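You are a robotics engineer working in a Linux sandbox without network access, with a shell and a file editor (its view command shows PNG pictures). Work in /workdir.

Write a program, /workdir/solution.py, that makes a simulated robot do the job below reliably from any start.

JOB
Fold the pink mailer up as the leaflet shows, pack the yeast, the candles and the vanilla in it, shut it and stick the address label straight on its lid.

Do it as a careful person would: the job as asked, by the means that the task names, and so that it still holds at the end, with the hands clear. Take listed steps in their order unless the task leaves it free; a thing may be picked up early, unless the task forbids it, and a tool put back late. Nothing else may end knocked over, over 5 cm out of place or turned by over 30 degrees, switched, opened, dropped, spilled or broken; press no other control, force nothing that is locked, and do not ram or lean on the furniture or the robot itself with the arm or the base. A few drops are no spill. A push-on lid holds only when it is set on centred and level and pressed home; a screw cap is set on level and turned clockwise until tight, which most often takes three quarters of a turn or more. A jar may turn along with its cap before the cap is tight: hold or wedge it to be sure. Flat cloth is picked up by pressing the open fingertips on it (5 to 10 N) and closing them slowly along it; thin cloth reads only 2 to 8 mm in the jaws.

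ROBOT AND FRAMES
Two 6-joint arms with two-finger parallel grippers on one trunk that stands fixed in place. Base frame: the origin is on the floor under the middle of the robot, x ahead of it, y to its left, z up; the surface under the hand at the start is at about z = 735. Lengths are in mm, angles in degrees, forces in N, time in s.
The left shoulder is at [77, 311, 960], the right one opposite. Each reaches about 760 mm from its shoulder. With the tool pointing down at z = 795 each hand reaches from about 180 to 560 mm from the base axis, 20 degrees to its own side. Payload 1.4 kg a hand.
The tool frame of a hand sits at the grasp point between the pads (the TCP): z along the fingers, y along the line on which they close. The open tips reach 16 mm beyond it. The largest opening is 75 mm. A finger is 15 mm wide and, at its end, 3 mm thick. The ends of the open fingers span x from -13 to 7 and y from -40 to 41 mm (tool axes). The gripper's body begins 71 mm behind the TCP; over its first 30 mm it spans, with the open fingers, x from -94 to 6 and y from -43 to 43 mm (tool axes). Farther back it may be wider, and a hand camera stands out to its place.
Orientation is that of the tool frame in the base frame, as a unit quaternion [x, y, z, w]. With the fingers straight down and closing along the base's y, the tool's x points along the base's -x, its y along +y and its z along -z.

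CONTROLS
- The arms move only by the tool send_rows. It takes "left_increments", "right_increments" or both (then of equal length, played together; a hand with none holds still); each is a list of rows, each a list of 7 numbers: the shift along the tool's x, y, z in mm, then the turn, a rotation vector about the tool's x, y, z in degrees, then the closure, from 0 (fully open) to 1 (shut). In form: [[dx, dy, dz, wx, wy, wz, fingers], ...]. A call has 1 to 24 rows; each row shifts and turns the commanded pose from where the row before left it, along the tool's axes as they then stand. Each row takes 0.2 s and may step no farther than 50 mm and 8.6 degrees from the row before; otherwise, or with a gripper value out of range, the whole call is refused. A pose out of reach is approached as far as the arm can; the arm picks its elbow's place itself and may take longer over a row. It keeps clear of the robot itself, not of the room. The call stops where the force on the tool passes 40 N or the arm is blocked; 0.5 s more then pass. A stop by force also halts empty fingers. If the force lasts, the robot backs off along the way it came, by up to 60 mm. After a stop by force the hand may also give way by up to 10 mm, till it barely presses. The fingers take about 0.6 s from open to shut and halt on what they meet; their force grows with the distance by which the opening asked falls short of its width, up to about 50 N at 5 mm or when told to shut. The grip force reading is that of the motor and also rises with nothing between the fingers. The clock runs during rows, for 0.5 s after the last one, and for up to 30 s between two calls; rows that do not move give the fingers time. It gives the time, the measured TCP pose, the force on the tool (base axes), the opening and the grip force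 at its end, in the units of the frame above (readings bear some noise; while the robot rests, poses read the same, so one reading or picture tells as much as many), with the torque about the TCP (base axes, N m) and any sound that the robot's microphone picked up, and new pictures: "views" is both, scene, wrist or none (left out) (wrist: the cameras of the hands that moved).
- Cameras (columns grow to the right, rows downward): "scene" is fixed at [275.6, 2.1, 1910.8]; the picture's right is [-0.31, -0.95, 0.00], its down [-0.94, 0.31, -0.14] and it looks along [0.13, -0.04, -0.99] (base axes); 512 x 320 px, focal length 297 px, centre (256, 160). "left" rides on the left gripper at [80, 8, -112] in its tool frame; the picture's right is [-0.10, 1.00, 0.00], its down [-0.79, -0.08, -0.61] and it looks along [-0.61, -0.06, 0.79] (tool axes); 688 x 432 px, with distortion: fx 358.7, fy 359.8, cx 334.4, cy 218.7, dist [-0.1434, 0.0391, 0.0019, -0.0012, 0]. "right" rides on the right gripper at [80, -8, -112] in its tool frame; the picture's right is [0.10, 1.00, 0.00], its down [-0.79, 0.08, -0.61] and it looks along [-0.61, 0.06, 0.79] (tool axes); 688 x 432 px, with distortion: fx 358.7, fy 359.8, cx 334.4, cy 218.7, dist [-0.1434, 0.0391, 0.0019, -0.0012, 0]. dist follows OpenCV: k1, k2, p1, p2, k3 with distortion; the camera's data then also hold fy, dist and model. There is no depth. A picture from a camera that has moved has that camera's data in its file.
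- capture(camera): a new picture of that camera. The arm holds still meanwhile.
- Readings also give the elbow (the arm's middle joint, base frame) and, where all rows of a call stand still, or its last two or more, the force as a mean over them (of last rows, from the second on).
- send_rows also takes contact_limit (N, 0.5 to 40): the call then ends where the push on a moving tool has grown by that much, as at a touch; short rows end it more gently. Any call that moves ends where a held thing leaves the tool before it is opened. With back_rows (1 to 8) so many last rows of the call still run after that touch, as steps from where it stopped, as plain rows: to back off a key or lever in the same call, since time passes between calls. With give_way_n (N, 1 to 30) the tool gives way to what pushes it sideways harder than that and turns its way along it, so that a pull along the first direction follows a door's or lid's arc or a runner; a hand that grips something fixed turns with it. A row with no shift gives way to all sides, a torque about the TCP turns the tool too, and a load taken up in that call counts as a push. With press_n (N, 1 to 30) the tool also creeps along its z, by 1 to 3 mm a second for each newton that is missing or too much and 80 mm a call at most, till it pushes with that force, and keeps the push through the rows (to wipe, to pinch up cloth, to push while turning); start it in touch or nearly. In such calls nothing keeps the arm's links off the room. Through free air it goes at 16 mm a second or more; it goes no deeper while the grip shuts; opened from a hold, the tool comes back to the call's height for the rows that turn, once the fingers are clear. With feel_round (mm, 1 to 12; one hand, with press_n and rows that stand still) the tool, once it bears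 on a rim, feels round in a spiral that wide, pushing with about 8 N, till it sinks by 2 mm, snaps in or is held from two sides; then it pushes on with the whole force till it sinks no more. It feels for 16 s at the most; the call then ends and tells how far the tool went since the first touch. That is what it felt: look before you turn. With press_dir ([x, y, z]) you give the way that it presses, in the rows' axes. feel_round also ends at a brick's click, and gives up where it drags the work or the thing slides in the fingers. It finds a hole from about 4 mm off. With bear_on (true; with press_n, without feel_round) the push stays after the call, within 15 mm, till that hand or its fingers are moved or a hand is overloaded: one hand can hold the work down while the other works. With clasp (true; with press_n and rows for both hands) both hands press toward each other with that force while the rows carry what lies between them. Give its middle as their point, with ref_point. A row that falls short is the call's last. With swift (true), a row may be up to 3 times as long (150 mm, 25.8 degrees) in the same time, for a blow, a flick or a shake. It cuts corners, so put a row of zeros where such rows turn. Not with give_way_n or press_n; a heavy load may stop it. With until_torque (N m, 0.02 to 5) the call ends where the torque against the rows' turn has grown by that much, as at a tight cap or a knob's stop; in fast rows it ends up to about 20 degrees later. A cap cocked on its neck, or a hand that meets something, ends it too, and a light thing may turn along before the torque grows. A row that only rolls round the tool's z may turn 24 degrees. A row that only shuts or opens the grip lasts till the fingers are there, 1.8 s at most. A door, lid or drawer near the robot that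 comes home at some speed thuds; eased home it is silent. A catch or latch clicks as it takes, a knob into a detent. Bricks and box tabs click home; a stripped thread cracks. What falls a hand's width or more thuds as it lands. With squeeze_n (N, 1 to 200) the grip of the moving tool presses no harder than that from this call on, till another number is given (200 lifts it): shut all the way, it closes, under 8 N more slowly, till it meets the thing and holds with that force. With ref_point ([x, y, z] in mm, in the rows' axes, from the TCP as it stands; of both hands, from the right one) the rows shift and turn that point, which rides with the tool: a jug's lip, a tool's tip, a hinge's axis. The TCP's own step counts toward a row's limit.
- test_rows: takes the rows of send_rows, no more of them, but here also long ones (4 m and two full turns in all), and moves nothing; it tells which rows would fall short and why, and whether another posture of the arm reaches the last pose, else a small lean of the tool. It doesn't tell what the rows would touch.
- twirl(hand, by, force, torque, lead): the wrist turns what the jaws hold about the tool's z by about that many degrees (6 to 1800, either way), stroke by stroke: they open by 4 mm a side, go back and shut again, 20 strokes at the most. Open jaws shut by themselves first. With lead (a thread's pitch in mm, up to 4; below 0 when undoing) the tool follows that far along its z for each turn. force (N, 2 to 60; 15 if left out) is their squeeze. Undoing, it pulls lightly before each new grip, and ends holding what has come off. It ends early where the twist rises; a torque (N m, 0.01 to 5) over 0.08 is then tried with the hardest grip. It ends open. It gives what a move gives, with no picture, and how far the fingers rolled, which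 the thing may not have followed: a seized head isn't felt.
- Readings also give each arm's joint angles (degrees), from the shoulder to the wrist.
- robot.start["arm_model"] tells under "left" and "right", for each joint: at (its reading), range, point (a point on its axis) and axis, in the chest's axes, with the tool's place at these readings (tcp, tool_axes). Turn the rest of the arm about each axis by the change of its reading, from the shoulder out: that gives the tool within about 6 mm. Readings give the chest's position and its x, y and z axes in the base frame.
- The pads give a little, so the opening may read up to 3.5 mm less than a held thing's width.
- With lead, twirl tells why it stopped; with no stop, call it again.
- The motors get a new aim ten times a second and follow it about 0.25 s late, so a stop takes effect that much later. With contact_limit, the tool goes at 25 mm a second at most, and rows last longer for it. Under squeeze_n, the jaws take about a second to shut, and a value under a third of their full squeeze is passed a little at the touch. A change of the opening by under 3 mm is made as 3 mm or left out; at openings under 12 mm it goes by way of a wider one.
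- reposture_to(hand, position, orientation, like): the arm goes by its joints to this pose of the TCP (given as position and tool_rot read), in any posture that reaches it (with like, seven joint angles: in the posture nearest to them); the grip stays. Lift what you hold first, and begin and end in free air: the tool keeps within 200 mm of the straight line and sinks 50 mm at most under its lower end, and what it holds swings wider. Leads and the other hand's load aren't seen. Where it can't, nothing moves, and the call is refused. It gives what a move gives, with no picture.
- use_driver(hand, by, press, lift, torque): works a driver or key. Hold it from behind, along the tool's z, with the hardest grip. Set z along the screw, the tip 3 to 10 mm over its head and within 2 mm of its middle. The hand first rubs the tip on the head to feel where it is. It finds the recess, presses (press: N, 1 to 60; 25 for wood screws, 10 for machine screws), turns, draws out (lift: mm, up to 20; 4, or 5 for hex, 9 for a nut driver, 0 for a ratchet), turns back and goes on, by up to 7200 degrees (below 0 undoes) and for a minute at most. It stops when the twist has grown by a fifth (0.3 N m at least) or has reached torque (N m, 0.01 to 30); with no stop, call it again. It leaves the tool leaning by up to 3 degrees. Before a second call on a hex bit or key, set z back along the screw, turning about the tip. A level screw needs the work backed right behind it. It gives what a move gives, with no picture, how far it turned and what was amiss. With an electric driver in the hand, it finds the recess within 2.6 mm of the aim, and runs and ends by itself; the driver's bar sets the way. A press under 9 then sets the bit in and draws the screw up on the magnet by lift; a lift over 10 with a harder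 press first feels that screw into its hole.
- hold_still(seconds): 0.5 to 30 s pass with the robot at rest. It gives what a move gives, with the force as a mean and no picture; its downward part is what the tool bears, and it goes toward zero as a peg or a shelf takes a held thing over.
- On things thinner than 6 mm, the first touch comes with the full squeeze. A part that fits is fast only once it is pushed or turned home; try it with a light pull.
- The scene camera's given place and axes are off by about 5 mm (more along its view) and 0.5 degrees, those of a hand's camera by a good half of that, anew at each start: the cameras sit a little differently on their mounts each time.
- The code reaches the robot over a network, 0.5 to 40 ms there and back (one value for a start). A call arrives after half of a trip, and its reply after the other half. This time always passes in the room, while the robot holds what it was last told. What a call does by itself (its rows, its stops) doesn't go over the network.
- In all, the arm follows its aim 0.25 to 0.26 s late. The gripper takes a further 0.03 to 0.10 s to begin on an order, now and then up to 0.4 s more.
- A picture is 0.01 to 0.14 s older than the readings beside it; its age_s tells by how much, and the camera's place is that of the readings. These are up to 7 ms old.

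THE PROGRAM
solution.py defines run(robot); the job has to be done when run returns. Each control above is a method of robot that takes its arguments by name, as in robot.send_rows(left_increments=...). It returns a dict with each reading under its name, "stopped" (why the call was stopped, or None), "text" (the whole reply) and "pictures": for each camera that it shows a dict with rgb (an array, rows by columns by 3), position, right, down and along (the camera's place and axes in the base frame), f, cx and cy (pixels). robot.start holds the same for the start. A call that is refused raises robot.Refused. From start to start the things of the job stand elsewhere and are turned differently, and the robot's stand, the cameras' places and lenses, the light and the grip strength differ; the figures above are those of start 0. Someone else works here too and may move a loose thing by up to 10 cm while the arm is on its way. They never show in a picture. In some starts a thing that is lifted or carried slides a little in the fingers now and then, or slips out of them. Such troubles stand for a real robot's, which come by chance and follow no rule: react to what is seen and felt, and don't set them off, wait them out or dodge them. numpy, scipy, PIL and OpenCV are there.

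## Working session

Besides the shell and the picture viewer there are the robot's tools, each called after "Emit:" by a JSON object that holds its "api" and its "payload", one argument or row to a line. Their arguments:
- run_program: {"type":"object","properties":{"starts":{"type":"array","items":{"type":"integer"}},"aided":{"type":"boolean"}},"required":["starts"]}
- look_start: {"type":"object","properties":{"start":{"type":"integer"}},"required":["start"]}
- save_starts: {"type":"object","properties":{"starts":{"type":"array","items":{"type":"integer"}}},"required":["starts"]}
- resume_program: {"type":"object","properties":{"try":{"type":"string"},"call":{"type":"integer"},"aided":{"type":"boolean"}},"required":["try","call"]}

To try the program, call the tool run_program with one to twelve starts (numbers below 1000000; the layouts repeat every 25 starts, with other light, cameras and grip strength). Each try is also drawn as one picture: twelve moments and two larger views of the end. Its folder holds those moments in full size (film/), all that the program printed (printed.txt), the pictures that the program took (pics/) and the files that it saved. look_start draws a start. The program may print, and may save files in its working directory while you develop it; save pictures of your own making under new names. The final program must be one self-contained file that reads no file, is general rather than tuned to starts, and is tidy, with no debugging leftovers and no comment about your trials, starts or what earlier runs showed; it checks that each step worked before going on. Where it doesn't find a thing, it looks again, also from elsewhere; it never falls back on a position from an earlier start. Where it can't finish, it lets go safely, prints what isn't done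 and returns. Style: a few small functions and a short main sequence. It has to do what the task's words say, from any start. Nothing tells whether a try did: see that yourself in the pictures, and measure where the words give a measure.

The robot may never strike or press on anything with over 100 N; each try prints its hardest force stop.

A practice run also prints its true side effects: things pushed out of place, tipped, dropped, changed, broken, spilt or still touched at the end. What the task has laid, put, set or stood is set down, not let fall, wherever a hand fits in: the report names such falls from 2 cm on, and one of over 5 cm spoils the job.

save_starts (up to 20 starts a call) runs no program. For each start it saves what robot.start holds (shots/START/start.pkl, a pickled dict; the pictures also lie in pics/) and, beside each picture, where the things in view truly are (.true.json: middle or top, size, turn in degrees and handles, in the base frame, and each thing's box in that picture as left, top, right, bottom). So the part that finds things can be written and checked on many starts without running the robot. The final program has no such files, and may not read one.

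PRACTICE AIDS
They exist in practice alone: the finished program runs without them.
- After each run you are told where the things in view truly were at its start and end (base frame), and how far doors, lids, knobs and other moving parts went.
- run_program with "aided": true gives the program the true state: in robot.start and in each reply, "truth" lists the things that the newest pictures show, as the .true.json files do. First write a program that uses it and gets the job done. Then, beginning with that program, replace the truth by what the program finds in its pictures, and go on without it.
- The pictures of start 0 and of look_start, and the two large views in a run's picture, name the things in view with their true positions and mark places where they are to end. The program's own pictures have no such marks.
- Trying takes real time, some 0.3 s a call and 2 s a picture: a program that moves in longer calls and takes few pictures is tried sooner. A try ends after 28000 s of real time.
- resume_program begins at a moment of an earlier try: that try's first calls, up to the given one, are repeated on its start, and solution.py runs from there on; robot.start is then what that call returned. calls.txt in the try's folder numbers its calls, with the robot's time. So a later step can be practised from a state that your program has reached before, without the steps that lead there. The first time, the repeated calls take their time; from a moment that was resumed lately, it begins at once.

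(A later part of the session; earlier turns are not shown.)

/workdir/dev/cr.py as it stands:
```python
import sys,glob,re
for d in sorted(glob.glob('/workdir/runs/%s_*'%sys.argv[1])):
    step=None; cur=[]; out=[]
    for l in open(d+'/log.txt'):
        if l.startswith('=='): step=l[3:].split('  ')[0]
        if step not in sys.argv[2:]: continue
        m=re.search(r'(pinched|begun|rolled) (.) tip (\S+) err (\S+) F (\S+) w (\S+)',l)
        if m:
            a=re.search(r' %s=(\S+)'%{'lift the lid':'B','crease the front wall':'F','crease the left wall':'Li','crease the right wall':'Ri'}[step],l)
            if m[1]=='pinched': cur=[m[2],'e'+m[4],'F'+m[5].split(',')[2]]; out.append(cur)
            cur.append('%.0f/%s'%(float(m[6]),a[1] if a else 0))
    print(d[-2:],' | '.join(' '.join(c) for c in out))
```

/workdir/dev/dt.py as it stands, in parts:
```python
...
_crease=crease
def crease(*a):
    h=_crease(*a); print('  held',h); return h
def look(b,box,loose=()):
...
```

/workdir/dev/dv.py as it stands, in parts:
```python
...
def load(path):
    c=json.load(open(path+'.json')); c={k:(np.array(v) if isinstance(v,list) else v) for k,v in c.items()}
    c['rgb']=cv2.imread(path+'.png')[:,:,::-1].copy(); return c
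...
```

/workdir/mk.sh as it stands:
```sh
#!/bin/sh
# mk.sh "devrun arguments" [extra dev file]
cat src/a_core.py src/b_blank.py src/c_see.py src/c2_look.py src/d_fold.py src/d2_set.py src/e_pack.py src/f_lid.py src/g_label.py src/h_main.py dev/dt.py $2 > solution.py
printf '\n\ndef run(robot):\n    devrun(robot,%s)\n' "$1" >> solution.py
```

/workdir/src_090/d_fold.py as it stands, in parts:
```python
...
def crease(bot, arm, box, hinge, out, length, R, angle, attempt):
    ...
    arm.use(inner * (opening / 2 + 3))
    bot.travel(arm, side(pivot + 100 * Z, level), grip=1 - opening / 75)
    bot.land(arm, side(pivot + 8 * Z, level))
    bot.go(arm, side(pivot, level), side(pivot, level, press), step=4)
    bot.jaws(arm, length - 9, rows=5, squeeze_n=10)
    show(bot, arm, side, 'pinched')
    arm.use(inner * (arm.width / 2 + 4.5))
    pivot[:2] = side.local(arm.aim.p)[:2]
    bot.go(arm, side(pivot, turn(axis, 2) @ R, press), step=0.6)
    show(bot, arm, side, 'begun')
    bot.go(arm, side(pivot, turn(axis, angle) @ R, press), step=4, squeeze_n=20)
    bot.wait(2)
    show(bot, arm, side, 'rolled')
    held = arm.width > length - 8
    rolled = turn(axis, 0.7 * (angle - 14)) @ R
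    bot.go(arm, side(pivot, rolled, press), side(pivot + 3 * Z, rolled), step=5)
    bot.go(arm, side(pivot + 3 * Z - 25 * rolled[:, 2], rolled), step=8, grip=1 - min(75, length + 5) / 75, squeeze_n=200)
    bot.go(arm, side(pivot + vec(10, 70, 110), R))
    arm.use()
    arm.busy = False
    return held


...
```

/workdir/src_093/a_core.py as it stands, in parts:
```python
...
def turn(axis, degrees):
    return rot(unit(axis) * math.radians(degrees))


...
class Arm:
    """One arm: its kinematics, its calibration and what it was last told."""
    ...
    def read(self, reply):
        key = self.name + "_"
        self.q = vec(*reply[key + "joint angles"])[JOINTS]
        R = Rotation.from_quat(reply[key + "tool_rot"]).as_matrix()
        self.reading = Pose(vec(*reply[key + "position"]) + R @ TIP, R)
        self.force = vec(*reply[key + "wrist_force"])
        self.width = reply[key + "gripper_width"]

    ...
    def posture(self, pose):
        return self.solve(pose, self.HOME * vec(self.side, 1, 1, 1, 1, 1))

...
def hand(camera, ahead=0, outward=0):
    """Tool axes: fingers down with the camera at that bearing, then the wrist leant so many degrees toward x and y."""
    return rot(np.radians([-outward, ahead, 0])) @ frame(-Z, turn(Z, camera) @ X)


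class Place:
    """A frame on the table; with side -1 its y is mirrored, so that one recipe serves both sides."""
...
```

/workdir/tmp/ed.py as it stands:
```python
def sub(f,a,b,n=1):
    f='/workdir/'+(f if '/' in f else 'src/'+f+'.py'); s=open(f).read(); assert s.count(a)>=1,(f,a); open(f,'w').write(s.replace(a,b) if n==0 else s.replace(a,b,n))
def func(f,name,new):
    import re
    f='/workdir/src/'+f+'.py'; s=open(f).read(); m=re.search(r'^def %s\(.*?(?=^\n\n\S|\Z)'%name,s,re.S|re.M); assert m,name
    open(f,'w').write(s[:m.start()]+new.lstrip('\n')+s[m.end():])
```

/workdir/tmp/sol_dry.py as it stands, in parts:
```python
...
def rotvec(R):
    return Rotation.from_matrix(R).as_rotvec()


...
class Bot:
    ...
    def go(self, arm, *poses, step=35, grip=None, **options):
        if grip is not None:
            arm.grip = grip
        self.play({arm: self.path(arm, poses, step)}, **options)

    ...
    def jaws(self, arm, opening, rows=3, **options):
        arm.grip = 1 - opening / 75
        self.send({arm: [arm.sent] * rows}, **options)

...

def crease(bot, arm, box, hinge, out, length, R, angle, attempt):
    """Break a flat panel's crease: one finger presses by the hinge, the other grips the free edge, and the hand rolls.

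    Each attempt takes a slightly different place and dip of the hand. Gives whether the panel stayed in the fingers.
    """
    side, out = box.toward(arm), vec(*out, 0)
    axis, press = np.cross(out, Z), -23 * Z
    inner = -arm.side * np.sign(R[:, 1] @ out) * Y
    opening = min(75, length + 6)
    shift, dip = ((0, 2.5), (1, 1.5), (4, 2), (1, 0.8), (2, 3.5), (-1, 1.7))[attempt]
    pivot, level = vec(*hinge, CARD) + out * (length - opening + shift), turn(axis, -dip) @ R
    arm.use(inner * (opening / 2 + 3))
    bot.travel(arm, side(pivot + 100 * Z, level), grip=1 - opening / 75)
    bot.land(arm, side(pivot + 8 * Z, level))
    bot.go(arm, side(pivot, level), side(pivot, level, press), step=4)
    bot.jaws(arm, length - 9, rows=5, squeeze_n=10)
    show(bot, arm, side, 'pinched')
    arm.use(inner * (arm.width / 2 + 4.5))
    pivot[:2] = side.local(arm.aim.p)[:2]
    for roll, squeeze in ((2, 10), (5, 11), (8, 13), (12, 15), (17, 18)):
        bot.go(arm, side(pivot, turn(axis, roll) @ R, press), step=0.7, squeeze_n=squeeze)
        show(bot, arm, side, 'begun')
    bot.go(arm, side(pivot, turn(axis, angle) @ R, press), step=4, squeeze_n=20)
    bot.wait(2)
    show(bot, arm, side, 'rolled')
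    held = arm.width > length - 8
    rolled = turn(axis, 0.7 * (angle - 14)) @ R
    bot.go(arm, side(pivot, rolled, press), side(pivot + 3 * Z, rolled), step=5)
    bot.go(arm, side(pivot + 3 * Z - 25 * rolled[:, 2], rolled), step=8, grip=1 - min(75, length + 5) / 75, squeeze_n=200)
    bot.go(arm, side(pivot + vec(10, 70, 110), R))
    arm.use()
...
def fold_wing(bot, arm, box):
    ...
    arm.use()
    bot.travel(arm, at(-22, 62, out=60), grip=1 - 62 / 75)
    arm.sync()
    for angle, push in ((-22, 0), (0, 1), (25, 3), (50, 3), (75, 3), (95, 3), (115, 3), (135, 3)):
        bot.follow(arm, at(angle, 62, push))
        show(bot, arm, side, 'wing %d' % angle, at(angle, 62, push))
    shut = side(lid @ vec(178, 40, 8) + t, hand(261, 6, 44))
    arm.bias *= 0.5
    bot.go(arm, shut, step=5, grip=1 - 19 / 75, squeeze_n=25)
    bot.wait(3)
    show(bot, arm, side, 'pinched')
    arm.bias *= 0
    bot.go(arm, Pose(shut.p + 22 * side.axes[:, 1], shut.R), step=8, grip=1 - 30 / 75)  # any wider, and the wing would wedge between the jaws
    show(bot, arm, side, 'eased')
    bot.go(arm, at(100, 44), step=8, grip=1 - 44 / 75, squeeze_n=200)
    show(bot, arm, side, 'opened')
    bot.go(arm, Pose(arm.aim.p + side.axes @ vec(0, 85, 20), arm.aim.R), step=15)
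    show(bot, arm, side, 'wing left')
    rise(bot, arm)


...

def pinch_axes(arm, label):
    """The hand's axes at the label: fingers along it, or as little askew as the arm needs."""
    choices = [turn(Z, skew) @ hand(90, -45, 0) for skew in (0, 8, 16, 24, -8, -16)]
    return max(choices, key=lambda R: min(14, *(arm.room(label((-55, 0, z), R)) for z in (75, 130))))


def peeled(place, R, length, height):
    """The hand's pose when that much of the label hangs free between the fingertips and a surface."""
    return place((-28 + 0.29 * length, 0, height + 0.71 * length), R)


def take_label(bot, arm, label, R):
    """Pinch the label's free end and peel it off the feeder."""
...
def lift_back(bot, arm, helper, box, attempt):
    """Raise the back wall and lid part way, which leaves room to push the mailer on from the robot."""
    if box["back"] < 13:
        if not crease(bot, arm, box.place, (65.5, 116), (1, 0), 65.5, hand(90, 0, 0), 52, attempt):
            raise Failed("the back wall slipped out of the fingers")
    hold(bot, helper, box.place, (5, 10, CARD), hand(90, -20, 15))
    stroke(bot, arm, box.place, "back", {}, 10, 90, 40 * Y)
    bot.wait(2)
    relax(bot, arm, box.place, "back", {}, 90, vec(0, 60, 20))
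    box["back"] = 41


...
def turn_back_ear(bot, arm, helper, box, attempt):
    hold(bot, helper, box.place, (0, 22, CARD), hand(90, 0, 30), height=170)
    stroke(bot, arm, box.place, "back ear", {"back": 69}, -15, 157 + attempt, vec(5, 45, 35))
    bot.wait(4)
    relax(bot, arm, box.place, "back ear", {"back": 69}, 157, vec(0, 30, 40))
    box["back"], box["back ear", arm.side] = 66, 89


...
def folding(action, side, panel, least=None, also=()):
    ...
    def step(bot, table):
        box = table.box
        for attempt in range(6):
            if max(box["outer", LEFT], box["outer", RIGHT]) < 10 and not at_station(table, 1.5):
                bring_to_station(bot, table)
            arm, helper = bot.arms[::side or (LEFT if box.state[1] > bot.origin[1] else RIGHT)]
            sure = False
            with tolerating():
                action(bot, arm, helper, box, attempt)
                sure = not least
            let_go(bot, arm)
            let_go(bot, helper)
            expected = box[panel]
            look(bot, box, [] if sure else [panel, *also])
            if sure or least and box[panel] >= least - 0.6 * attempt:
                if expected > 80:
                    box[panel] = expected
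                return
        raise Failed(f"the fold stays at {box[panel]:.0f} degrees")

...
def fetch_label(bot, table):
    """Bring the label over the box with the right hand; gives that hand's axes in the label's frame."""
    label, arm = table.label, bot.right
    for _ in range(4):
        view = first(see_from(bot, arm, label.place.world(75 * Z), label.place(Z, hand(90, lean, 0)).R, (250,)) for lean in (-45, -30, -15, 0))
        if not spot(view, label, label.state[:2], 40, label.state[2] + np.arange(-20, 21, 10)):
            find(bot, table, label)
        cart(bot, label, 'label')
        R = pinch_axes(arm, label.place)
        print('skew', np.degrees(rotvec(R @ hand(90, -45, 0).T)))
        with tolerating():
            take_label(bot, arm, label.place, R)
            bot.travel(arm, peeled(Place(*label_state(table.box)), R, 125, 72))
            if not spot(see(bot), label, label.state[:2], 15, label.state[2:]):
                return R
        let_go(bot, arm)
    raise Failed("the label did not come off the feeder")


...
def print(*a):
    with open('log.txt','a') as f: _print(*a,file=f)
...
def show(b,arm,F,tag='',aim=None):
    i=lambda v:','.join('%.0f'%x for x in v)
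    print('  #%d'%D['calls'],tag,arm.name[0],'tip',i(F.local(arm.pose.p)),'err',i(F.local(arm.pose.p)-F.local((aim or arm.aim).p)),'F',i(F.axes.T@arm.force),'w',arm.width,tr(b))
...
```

```bash
cd /workdir && sed -n '/== raise the front/,/== raise the back/p' runs/093_start71/log.txt | grep -E 'look|front (147|152)' | sed 's/[LR]i=2. *//g'| cut -c1-130; for s in 71 50; do sed -n '/== shut the lid/,/== turn the box/p' runs/093_start$s/log.txt | sed -E 's/ (w[LR]|e[LR][FB]|[LR][oti]|F|B)=[0-9]*(\([-+0-9]*\))?//g; s/  #[0-9]* //; s/ M[0-9]*,[-0-9]* y[-0-9]*//' | cut -c1-100; done
```

```text
  #443 front 147 l tip -30,69,25 err -8,9,-8 F -7,-1,4 w 0.0 M404,17 y-5 t0 B=40 F=133
  #444 front 147 l tip -24,72,29 err -2,12,-4 F -4,-2,-0 w 0.0 M407,18 y-6 t0 B=40 F=132
  #445 front 147 l tip -20,74,32 err 2,14,-1 F -3,-1,1 w 0.0 M408,18 y-7 t0 B=40 F=129
#459 look17 [407.4  17.9  -7.5] off [-1.   0.1 -0.2] F=74 B=40 eLF=-0(-7) 
#466 look18 [406.2  18.3  -7.3] off [-2.2  0.5 -0.1] F=74 B=40 
#485 look19 [402.3  16.2  -2.9] off [-1.  -0.6  0.4] F=73 B=39 
#504 look20 [397.3  15.6  -0.7] off [-1.1 -0.3  0.5] F=73 B=39 
  #517 front 152 l tip -32,58,30 err -13,-2,1 F -7,-0,10 w 0.0 M398,16 y-1 t0 B=39 F=140 eLF=-9 eRF=-9
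  #518 front 152 l tip -30,59,28 err -11,-1,-1 F -9,-2,11 w 0.0 M398,16 y-1 t0 B=39 F=143 eLF=-17 eRF=-17
  #519 front 152 l tip -28,60,27 err -9,0,-2 F -10,0,13 w 0.0 M398,16 y-1 t0 B=39 F=145 eLF=-21 eRF=-21
  #520 front 152 l tip -25,61,27 err -6,1,-2 F -9,-2,11 w 0.0 M399,16 y-1 t0 B=39 F=146 eLF=-24 eRF=-24
#534 look21 [397.9  16.2  -1.5] off [-2.4  0.4  0.8] F=86 B=39 eLF=-12 eRF=-12 
== shut the lid  resume call 964  t=1500
w 70 l tip 74,26,202 err -3,1,-2 F 3,-0,1 w 69.5 t0 flap=64 lid=-10
w 60 l tip 52,26,194 err 8,1,7 F 4,0,3 w 61.8 t0 flap=65 lid=-8
w 53 l tip 37,24,190 err 10,-1,16 F 1,1,8 w 61.8 t0 flap=66 lid=-5
trouble: the lid did not follow the fingers
#979 look33 [400.3  14.9  -5. ] off [-2.1  1.   0.3] lid=-8(+3) flap=64(-7) 
clamped r tip -60,45,48 err 2,0,2 F -0,2,19 w 2.7 t0 lid=-8
wing -22 l tip 118,123,119 err -0,1,-3 F 3,1,-0 w 61.8 t0 lid=-8
wing 0 l tip 101,127,124 err -2,-0,-1 F 5,1,-0 w 61.8 t0 lid=-8
wing 25 l tip 76,119,127 err -10,-5,1 F -1,-0,-1 w 61.8 t0 lid=-8
wing 50 l tip 73,111,131 err 3,-3,4 F 2,1,0 w 61.8 t0 lid=-8
wing 75 l tip 63,96,129 err 3,-2,1 F 4,1,-1 w 61.8 t0 flap=64 lid=-8
wing 95 l tip 65,83,131 err 7,0,4 F -5,-2,1 w 61.8 t0 flap=64 lid=-8
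wing 115 l tip 64,71,125 err 5,3,-0 F -2,-0,-0 w 61.8 t0 flap=64 lid=-8
wing 135 l tip 70,58,124 err 4,3,-1 F -2,1,1 w 61.8 t0 flap=64 lid=-9
pinched l tip 60,39,117 err -3,-1,-1 F 3,1,0 w 19.1 t0 flap=64 lid=-3
eased l tip 58,57,114 err -4,-5,-4 F 1,0,0 w 30.3 t0 flap=64 lid=-7
opened l tip 46,77,117 err -3,-4,-9 F 4,0,-1 w 44.3 t1 flap=64 lid=-5
wing left l tip 42,162,136 err -7,-3,-10 F -3,-1,-1 w 44.2 t0
#1013 look34 [400.6  14.5  -4.4] off [-1.8  0.7  0.9] lid=-9 flap=64(-7) 
clamped l tip -62,44,45 err -1,-1,-1 F 1,-2,13 w 2.7 t0 lid=-9
wing -22 r tip 118,122,118 err -0,-0,-4 F 2,0,-0 w 61.6 t0 lid=-9
wing 0 r tip 98,127,125 err -5,-0,0 F 4,-0,-1 w 61.6 t0 lid=-9
wing 25 r tip 74,117,128 err -11,-8,2 F 0,1,-0 w 61.6 t0 lid=-9
wing 50 r tip 72,112,128 err 2,-2,0 F -1,0,0 w 61.6 t0 lid=-9
wing 75 r tip 69,99,132 err 9,1,5 F -3,0,0 w 61.6 t0 flap=64 lid=-9
wing 95 r tip 62,85,127 err 5,2,0 F -3,2,-0 w 61.6 t0 flap=63 lid=-9
wing 115 r tip 63,70,125 err 4,2,-1 F -4,1,1 w 61.6 t0 flap=63 lid=-9
wing 135 r tip 69,59,124 err 3,4,-0 F -1,1,-1 w 61.6 t0 flap=63 lid=-10
pinched r tip 57,42,114 err -5,2,-5 F -1,0,-0 w 19.2 t0 flap=63 lid=-7
eased r tip 57,63,114 err -5,1,-4 F 3,-1,-1 w 30.3 t0 flap=63 lid=-10
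opened r tip 48,83,120 err -0,2,-6 F 2,-0,-0 w 44.3 t0 flap=63 lid=-7
wing left r tip 45,166,141 err -3,0,-5 F -1,-1,-0 w 44.3 t0
#1046 look35 [397.   14.8  -4.3] off [-1.4  1.  -0.1] lid=-8 flap=63(-7) 
w 70 l tip 79,25,206 err 0,-0,2 F 1,-1,0 w 69.9 t0 flap=66 lid=-6
w 60 l tip 43,25,189 err -2,0,1 F 4,1,2 w 61.0 t0 flap=86
w 53 l tip 29,26,177 err 2,1,3 F 2,1,2 w 52.3 t0 flap=94 lid=6
w 44 l tip 21,26,168 err 3,1,4 F 2,0,3 w 44.2 t0 flap=104 lid=12
w 45 l tip 4,25,158 err -3,0,5 F 2,1,6 w 44.5 t0 flap=104 lid=22
w 45 l tip -11,25,140 err -5,-0,3 F 0,2,4 w 44.5 t0 flap=107 lid=36
w 46 l tip -19,24,119 err -3,-1,-3 F -1,-0,4 w 44.5 t0 flap=108 lid=51
w 46 l tip -22,24,103 err -1,-1,-3 F 1,-1,2 w 46.5 t0 flap=106 lid=62
w 48 l tip -25,24,90 err -1,-1,-2 F -0,0,3 w 46.8 t0 flap=104 lid=69
w 62 l tip -34,29,89 err 6,4,-1 F -1,-0,2 w 61.9 t0 flap=103 lid=71
w 75 l tip -54,30,77 err -3,5,-4 F -1,-0,2 w 75.0 t0 flap=96 lid=83
w 75 l tip -54,30,69 err -1,5,-2 F -2,0,3 w 74.9 t0 flap=91 lid=89
push 8 l tip -54,30,66 err -1,5,2 F -3,1,7 w 74.9 t0 flap=88 lid=91
push 16 l tip -55,29,66 err -2,4,2 F -1,-1,14 w 75.0 t0 flap=88 lid=91
left l tip -59,27,166 err -6,2,-4 F 0,-0,-2 w 74.9 t0 flap=88 lid=91
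#1071 look36 [395.7  18.8  -2.3] off [-2.2  0.9  0.6] lid=91 flap=88 
== turn the box  resume call 1072  t=1664
== shut the lid  resume call 957  t=1530
w 70 r tip 86,26,203 err -2,1,-2 F 5,-1,1 w 70.0 t0 flap=69 lid=-12
w 60 r tip 51,28,191 err -2,3,-0 F 3,1,1 w 61.0 t0 flap=87 lid=-8
w 53 r tip 38,29,178 err 4,4,2 F 2,1,2 w 52.2 t0 flap=99 lid=-2
w 44 r tip 29,29,172 err 5,4,6 F -0,1,3 w 44.1 t0 flap=104 lid=4
w 45 r tip 1,28,153 err -7,3,0 F 1,1,5 w 44.3 t0 flap=108 lid=24
w 45 r tip -13,28,135 err -7,3,-2 F -1,1,4 w 44.2 t0 flap=112 lid=37
w 46 r tip -18,27,119 err -3,2,-2 F 0,-1,4 w 44.2 t0 flap=116 lid=48
w 46 r tip -18,28,106 err 2,3,0 F -1,-1,2 w 46.7 t0 flap=116 lid=56
w 48 r tip -23,28,93 err 0,3,0 F -1,1,4 w 47.1 t0 flap=114 lid=65
w 62 r tip -35,28,89 err 6,3,-1 F -1,0,3 w 62.3 t0 flap=104 lid=69
w 75 r tip -47,31,81 err 4,6,-0 F -0,1,3 w 75.0 t0 flap=100 lid=77
w 75 r tip -48,30,81 err 5,5,10 F -3,3,10 w 75.0 t0 flap=100 lid=77
push 8 r tip -41,23,79 err 12,-2,15 F -4,6,20 w 74.9 t0 flap=99 lid=78
push 16 r tip -42,25,76 err 11,-0,11 F -6,6,26 w 75.0 t0 flap=99 lid=78
left r tip -52,28,171 err 1,3,1 F -0,1,-2 w 75.0 t0 flap=98 lid=79
#981 look32 [445.5 -47.7  -2.4] off [ 1.  -1.  -0.3] lid=79 flap=98(-10) 
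w 75 r tip -52,26,82 err -1,1,1 F -0,1,1 w 75.0 t0 flap=98 lid=79
w 75 r tip -49,24,82 err 3,-1,8 F -5,5,11 w 74.9 t0 flap=98 lid=79
w 75 r tip -45,21,81 err 8,-4,10 F -4,5,15 w 74.9 t0 flap=98 lid=79
push 8 r tip -34,13,80 err 19,-12,16 F -5,7,21 w 75.0 t0 flap=98 lid=80
push 16 r tip -36,16,75 err 17,-9,11 F -6,5,25 w 75.0 t0 flap=97 lid=80
left r tip -54,26,169 err -1,1,-1 F 0,-1,-1 w 75.0 t0 flap=98 lid=79
#997 look33 [458.9 -37.6   2.2] off [0.4 0.1 0.3] lid=79 flap=98(-10) 
w 75 r tip -49,27,82 err 1,2,0 F -0,-1,1 w 75.0 t0 flap=98 lid=79
w 75 r tip -57,28,69 err -5,3,-6 F 2,-1,2 w 75.0 t0 flap=91 lid=89
w 75 r tip -56,29,69 err -4,4,-2 F -2,-1,2 w 75.0 t0 flap=91 lid=89
push 8 r tip -55,29,67 err -2,4,3 F -3,0,8 w 74.8 t0 flap=88 lid=92
push 16 r tip -55,29,67 err -1,4,3 F -6,0,16 w 74.7 t0 flap=88 lid=92
left r tip -53,26,170 err -0,1,-0 F -1,1,-2 w 75.0 t0 flap=88 lid=92
#1013 look34 [456.5 -39.8   1.6] off [ 0.4 -0.1  0.2] lid=92 flap=88 
== turn the box  resume call 1014  t=1615
```

```bash
cd /workdir && grep -h skew runs/093*/log.txt runs/090*/log.txt | tr '\n' ' '; echo; for d in runs/093_start*; do echo -n "${d##*start} "; grep 'put ' $d/log.txt | tail -3 | sed -E 's/.*put ([a-z]*).*z ([0-9.]*) tilt ([0-9]*).*inbox/\1 \2 t\3/' | tr '\n' '|'; echo; done; cat > tmp/sk.py <<'E'
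import sys,json,glob
exec(open('/workdir/dev/geo.py').read())
exec(open('/workdir/src/g_label.py').read())
for n in range(25):
    T=json.load(open(glob.glob('/workdir/shots/%d/pics/*scene*.true.json'%n)[0]))
    T=T if isinstance(T,list) else T.get('things',T)
    t=[t for t in T if t['name']=='address label'][0]
    a=Arm('right',pickle.load(open('/workdir/shots/%d/start.pkl'%n,'rb')))
    L=Place(*t['centre'][:2],t['yaw']+90)
    def room(R,pts=((-55,0,75),(-55,0,130))): return min(a.room(L(p,R)) for p in pts)
    r=room(hand(90,-45,0))
    if r<16:
        print(n,t['centre'][:2],L.heading,'skew',[round(room(turn(Z,s)@hand(90,-45,0))) for s in (0,8,16,24)],'low',[round(room(turn(Z,s)@hand(90,-45,0),((-50,0,75),))) for s in (0,8,16,24)],'lean',[round(room(hand(90,l,0))) for l in (-55,-40,-35,-30)],a.posture(L((-55,0,75),hand(90,-45,0))))
print(a.limits)
E
python3 tmp/sk.py; cat src/e_pack.py
```

```text
skew [ 0. -0. 24.] skew [0. 0. 0.] skew [0. 0. 0.] skew [0. 0. 0.] skew [0. 0. 0.] skew [0. 0. 0.] skew [-0. -0.  8.] skew [0. 0. 0.] skew [-0. -0.  8.] skew [0. 0. 0.] skew [0. 0. 0.] skew [0. 0. 0.] skew [0. 0. 0.] skew [0. 0. 0.] skew [0. 0. 0.] skew [0. 0. 0.] skew [0. 0. 0.] skew [0. 0. 0.] skew [0. 0. 0.] skew [0. 0. 0.] 
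50 yeast 748.0 t0 [ 7. 54.] 0|candles 747.0 t0 [ 11. -52.] 1|vanilla 747.0 t0 [ 6. -1.] -2|
51 yeast 748.0 t0 [11.1 52.2] 0|candles 747.0 t0 [  6.  -59.9] 0|vanilla 747.0 t0 [ 6.1 -4.9] -1|
52 yeast 748.0 t0 [ 1.9 52. ] 1|candles 747.0 t0 [  6.1 -53.1] 1|vanilla 747.0 t0 [ 4.9 -4.1] 0|
54 yeast 748.0 t0 [ 6.2 52.2] 2|candles 747.0 t0 [  4.9 -54.9] 1|vanilla 747.0 t0 [ 4.1 -3.9] 0|
55 yeast 748.0 t0 [ 5.8 53.8] 0|candles 747.0 t0 [ 15.9 -58.9] -1|vanilla 747.0 t0 [ 1.8 -4.1] 0|
57 yeast 748.0 t0 [ 6.9 48.9] -1|candles 747.0 t0 [  5.  -59.1] -0|vanilla 747.0 t0 [ 4.9 -7.1] -1|
60 yeast 748.0 t0 [ 5.7 49.8] -1|candles 747.0 t0 [  6.  -56.2] 1|vanilla 747.0 t0 [ 4.9 -4.2] -1|
63 yeast 748.0 t0 [ 5.3 49.2] 1|candles 747.0 t0 [  9.  -57.7] 0|vanilla 747.0 t0 [ 2.2 -4.9] 0|
66 yeast 748.0 t0 [ 8.1 54.1] 1|candles 747.0 t0 [  6.9 -53.9] -1|vanilla 747.0 t0 [10.1 -3.8] -1|
67 yeast 748.0 t0 [ 5.2 54.5] -2|candles 747.0 t0 [  6.  -56.7] 0|vanilla 747.0 t0 [ 4.1 -1.7] 0|
70 yeast 748.0 t0 [10.1 53.4] 1|candles 747.0 t0 [  6.  -55.8] 0|vanilla 747.0 t0 [ 8.1 -2.7] 1|
71 yeast 748.0 t0 [17.5 53.1] 1|candles 747.0 t0 [  9.8 -55.3] 0|vanilla 747.0 t0 [10.6 -4.9] -1|
0 [385.0, -446.0] -35.0 skew [3, 5, 8, 11] low [5, 6, 9, 12] lean [0, 8, 13, 18] (array([-27.8,  -0.8, 171.5, -36.6,  95.1,  95.1]), 0.0007629233704025404)
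10 [385.0, -492.0] -28.0 skew [12, 15, 20, 25] low [13, 16, 21, 26] lean [5, 16, 21, 26] (array([-46. ,   5.9, 163.2, -33.7,  77.3,  77.1]), 0.002944627143770563)
12 [318.0, -480.0] -14.0 skew [13, 19, 26, 32] low [14, 20, 26, 33] lean [8, 16, 20, 23] (array([-69.2,   2.7, 161.8, -14.9,  54.3,  44.6]), 0.008983412764137345)
16 [447.0, -411.0] -36.0 skew [9, 14, 15, 17] low [10, 15, 16, 18] lean [8, 9, 9, 9] (array([-10.7,   7.7, 160.3, -31.2, 107.6, 108.5]), 0.02279091246719623)
[[-148.  173.]
 [ -88.  118.]
 [  13.  175.]
 [ -88.   88.]
 [   2.  178.]
 [-118.  118.]]


LEANS = (35, 20, 5, -10)  # of the hand on a carton; only with the first does it clear the upright lid


def grasp(place, lean):
    """The hand's pose on a carton that lies at place."""
    return place((-5 * lean / 35, 0, 7), hand(180, -lean, 0))


def can_come_at(arm, place, lean):
    p, R, _ = grasp(place, lean)
    return all(arm.reaches(Pose(p + offset, R)) for offset in (0 * Z, 50 * Z, -85 * R[:, 2]))


def way_to_take(arm, carton):
    """The greatest lean with which the hand can come at the carton; its heading is turned to suit."""
    for lean in LEANS:
        for heading in wrap(carton.state[2], 180) + vec(0, 180):
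            if can_come_at(arm, Place(*carton.state[:2], heading), lean):
                carton.state[2] = heading
                return lean


def take(bot, arm, carton, lean):
    """Look at a carton from close by, grip it gently across its width and lift it; gives whether that worked."""
    before = carton.state
    postures = [grasp(carton.place, other).R for other in sorted(LEANS, key=lambda other: abs(other - lean))]
    view = first(see_from(bot, arm, carton.place.world(10 * Z), R, (260, 235)) for R in postures + [hand(180, -29, 0), DOWN])
    if not spot(view, carton, before[:2], 30, before[2] + np.arange(-20, 21, 10)):
        return False
    cart(bot, carton, 'seen')
    pose = grasp(carton.place, lean)
    arm.grip = 1 - (carton.width + 18) / 75
    bot.land(arm, pose, 32 * Z)
    bot.jaws(arm, 0, rows=6, squeeze_n=8)
    bot.go(arm, Pose(pose.p + 12 * Z, pose.R), step=6)
    cart(bot, carton, 'lifted')
    if holds(arm, carton):
        bot.go(arm, Pose(pose.p + 36 * Z, pose.R), step=12)
    return holds(arm, carton)


def holds(arm, carton):
    return abs(arm.width + 1 - carton.width) < 5


def put(bot, arm, carton, pose, back):
    """Set the carton down, coming from pose + back, and leave the same way; gives whether it was still in the hand."""
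    for away in (back, 10 * unit(back)):
        bot.go(arm, Pose(pose.p + away, pose.R), step=20)
        arm.sync()
    bot.go(arm, pose, step=4)
    held = holds(arm, carton)
    bot.jaws(arm, carton.width + 6, squeeze_n=200)
    bot.go(arm, Pose(pose.p + 20 * unit(back), pose.R), step=8)
    bot.go(arm, Pose(pose.p + back, pose.R))
    cart(bot, carton, 'put')
    return held


def relook(bot, table, carton):
    """Leave a carton that was missed or lost, and find it anew."""
    bot.jaws(bot.left, carton.width + 12, squeeze_n=200)
    rise(bot, bot.left, 130)
    find(bot, table, carton)


def draw_nearer(bot, table, carton):
    """Slide a carton that is too far off to be gripped toward the left hand's side, by a fingertip on its top."""
    toward = vec(*unit(vec(400, 280) - carton.state[:2]), 0)
    paths = [carton.state + np.outer((0, 25, 50, 75), turn(Z, off) @ toward) for off in (0, 25, -25, 50, -50)]
    path = max(paths, key=lambda path: min(20, *(table.gap(carton, state) for state in path[1:])))
    drag(bot, table, carton, {bot.left: carton.top * Z}, path, 5)
    find(bot, table, carton)


def free_spot(arm, table, carton, lean):
    """Where beside the folding place a hand with this lean can put a carton, to take it next with as much lean as may be."""
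    spots = corners(table.edge + np.arange(65, 430, 10), table.station[1] + vec(325, 350, 375, 400), (0,))
    spots = [state for state in sorted(spots, key=lambda state: state[0] + 3 * state[1]) if table.gap(carton, state) > 24]
    for next_lean in LEANS[:max(1, LEANS.index(lean))]:
        for state in spots:
            if can_come_at(arm, Place(*state - 15 * X), next_lean) and can_come_at(arm, Place(*state), lean):
                return state
    raise Failed(f"there is no room to move the {carton.colour} carton aside")


def set_aside(bot, table, carton):
    """See to it that a carton lies beside the folding place, in a way that lets the fully leaning hand take it."""
    arm = bot.left
    for _ in range(8):
        lean = way_to_take(arm, carton)
        clear = min(carton.footprint(carton.state)[:, 1].min() - 290, carton.place.world(-190 * X)[1] - 215) > table.station[1]
        if lean == LEANS[0] and clear:
            return
        if lean is None:
            draw_nearer(bot, table, carton)
            continue
        goal = free_spot(arm, table, carton, lean)
        print('move', carton.colour, carton.state, lean, goal)
        pose = grasp(Place(*goal), lean)
        with tolerating():
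            if take(bot, arm, carton, lean):
                bot.travel(arm, Pose(pose.p + 36 * Z, pose.R))
                if holds(arm, carton) and put(bot, arm, carton, pose, 36 * Z):
                    carton.state = goal
                    rise(bot, arm, 100)
                    continue
        relook(bot, table, carton)
    raise Failed(f"the {carton.colour} carton could not be moved aside")


def clear_station(bot, table):
    for carton in sorted(table.cartons.values(), key=lambda carton: -carton.state[1]):
        set_aside(bot, table, carton)
    withdraw(bot, bot.left)


def bring_in(bot, arm, box, carton, y, tilt):
    """Set the held carton down in the box at y, the hand leaning away from the side wall by tilt; gives whether it got there."""
    lean, edge = turn(X, tilt), np.sign(tilt) * carton.width / 2 * Y
    pose = box(vec(-1, y, CARD) - edge + lean @ (edge + 7 * Z), lean @ hand(180, -35, 0))
    back = 100 * box.axes @ lean @ Z
    low, high = (box((3, 215, z), hand(180, -35, 0)) for z in (45, 110))
    with tolerating():
        bot.travel(arm, low)
        if not holds(arm, carton):
            return False
        bot.go(arm, high, Pose(pose.p + back, pose.R), step=25)
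        arrived = holds(arm, carton) and put(bot, arm, carton, pose, back)
        bot.go(arm, high)
        return arrived
    if holds(arm, carton):
        rise(bot, arm, 110)
        bot.go(arm, high, low, step=25)
        home = grasp(carton.place, 35)
        bot.travel(arm, Pose(home.p + 36 * Z, home.R))
        put(bot, arm, carton, home, 36 * Z)
    return False


def stow(bot, table, carton, y, tilt):
    arm, box = bot.left, table.box
    for _ in range(5):
        if way_to_take(arm, carton) != LEANS[0]:
            set_aside(bot, table, carton)
        with tolerating():
            if take(bot, arm, carton, 35) and bring_in(bot, arm, box.place, carton, y, tilt):
                return
        relook(bot, table, carton)
        look(bot, box)
        if (abs(box.place.local(carton.place.origin))[:2] < (55, 88)).all():
            return
    raise Failed(f"the {carton.colour} carton could not be put into the box")


def pack(bot, table):
    for name, y, tilt in (("yeast", 57, 23), ("candles", -54, -23), ("vanilla", -1.5, 0)):
        stow(bot, table, table.cartons[name], y, tilt)
    rise(bot, bot.left)
    look(bot, table.box)
```

```bash
cd /workdir && cat > tmp/e1.py <<'E'
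exec(open('/workdir/tmp/ed.py').read())
sub('d_fold','''    for roll, squeeze in ((2, 10), (5, 11), (8, 13), (12, 15), (17, 18)):
        bot.go(arm, side(pivot, turn(axis, roll) @ R, press), step=0.7, squeeze_n=squeeze)
        show(bot, arm, side, 'begun')
''','''    bot.go(arm, side(pivot, turn(axis, 2) @ R, press), step=0.6)
    show(bot, arm, side, 'begun')
    if by_ear:  # once the ear has lifted a little, less push lets the pressing finger slide up to its other edge
        bot.go(arm, side(pivot, turn(axis, 7) @ R, press), step=1.3, squeeze_n=12)
        show(bot, arm, side, 'begun')
        bot.go(arm, *[side(pivot + 2 * out, turn(axis, 8) @ R, press / 2)] * 3, squeeze_n=17)
        show(bot, arm, side, 'begun')
''')
sub('d_fold','angle, attempt):\n    """Break','angle, attempt, by_ear=False):\n    """Break')
sub('d_fold','((0, 2.5), (1, 1.5), (4, 2), (1, 0.8), (2, 3.5), (-1, 1.7))[attempt]','((0, 2.5), (1, 1.5), (0, 0.8), (3, 1.8), (2, 3.5), (-1, 1.5), (2, 0.3))[(attempt + by_ear) % 7]')
sub('h_main','52, attempt):','52, attempt, by_ear=True):')
sub('h_main','for attempt in range(6):','for attempt in range(8):')
sub('h_main','least - 0.6 * attempt','least - 0.5 * attempt')
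sub('h_main','157 + attempt,','157 + attempt / 2,')
sub('f_lid','grip=1 - 19 / 75','grip=1 - 22.5 / 75')
sub('e_pack','bot.jaws(arm, carton.width + 6, squeeze_n=200)','bot.jaws(arm, carton.width + 5, squeeze_n=200)')
func('g_label','pinch_axes','''
def pinch_axes(arm, label):
    """The hand's axes for taking the label, and for laying it: fingers along it, as little steeper or askew as the arm needs."""

    def axes(lean, skew):
        return hand(90, lean, 0) @ turn(Y, skew)

    choices = [(lean, skew) for skew in (0, 8, -8, 16, -16) for lean in (-45, -40, -35)]
    lean, skew = max(choices, key=lambda choice: min(7, *(arm.room(label((-55, 0, z), axes(*choice))) for z in (75, 130))))
    return axes(lean, skew), axes(-45, skew)
''')
sub('g_label','grip=1 - 30 / 75)','grip=1 - 32 / 75)')
sub('h_main','''        R = pinch_axes(arm, label.place)
        print('skew', np.degrees(rotvec(R @ hand(90, -45, 0).T)))
''','''        taking, R = pinch_axes(arm, label.place)
        print('skew', np.degrees(rotvec(taking @ hand(90, -45, 0).T)))
''')
sub('h_main','take_label(bot, arm, label.place, R)','take_label(bot, arm, label.place, taking)')
E
python3 tmp/e1.py; sh mk.sh ""; cp solution.py tmp/sol_dry.py; python3 dev/dry2.py 0 10 12 16 2>&1 | tail -12 | cut -c1-200; sh mk.sh "truth=False,stop='push the blank on'"
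```

```text
    devrun(robot,)
    ~~~~~~^^^^^^^^
  File "solution.py", line 1910, in devrun
    try: step(b,table)
         ~~~~^^^^^^^^^
  File "solution.py", line 1701, in step
    action(bot, arm, helper, box, attempt)
    ~~~~~~^^^^^^^^^^^^^^^^^^^^^^^^^^^^^^^^
  File "solution.py", line 1601, in lift_back
    if not crease(bot, arm, box.place, (65.5, 116), (1, 0), 65.5, hand(90, 0, 0), 52, attempt, by_ear=True):
           ~~~~~~^^^^^^^^^^^^^^^^^^^^^^^^^^^^^^^^^^^^^^^^^^^^^^^^^^^^^^^^^^^^^^^^^^^^^^^^^^^^^^^^^^^^^^^^^^
TypeError: one.<locals>.<lambda>() got an unexpected keyword argument 'by_ear'
```

```bash
cd /workdir && grep -n "crease" dev/dry2.py | cut -c1-200; sed -i 's/^def crease(\*a):/def crease(*a,**k):/; s/h=_crease(\*a);/h=_crease(*a,**k);/' dev/dt.py
```

```text
5:KNOWN=[('raise the front wall','hands'),('stick on the label','feeder'),('raise the front wall','r keepout'),('crease the front wall','r keepout')]*('ALL' not in os.environ)
37:        if D['step'] in('crease the left wall','crease the front wall') and not D.get(D['step']): D[D['step']]=1; box.state[:3]=D['table'].station+[float(os.environ.get(k,0)) for k in('DX','DY','DH
47:    cr=G['crease']; G['crease']=lambda *a:[cr(*a),True][1]
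```

```bash
cd /workdir && sed -i "s/lambda \*a:\[cr(\*a),True\]/lambda *a,**k:[cr(*a,**k),True]/" dev/dry2.py; sh mk.sh ""; cp solution.py tmp/sol_dry.py; python3 dev/dry2.py 0 10 12 16 2>&1 | tail -14 | cut -c1-200; sh mk.sh "truth=False,stop='push the blank on'"
```

```text
## 0 t=1198 calls 736 pics 125 edge 284 station [372. -36.   0.] hanging [0. 0. 0.] [92. 51.  0.] views 9 11 10 10
   shut the lid/shut_lid r J3 3
## 10 t=1251 calls 761 pics 124 edge 264 station [372. -42.   0.] hanging [0. 0. 0.] [92. 51.  0.] views 7 10 10 10
   shut the lid/shut_lid r J3 3
## 12 t=1217 calls 735 pics 124 edge 192 station [352. -42.   0.] hanging [0. 0. 0.] [92. 51.  0.] views 9 10 10 10
   shut the lid/shut_lid r J3 3
## 16 t=1173 calls 723 pics 125 edge 248 station [372.   -1.3   0. ] hanging [0. 0. 0.] [92. 51.  0.] views 10 11 10 10
   shut the lid/shut_lid r J3 3
```

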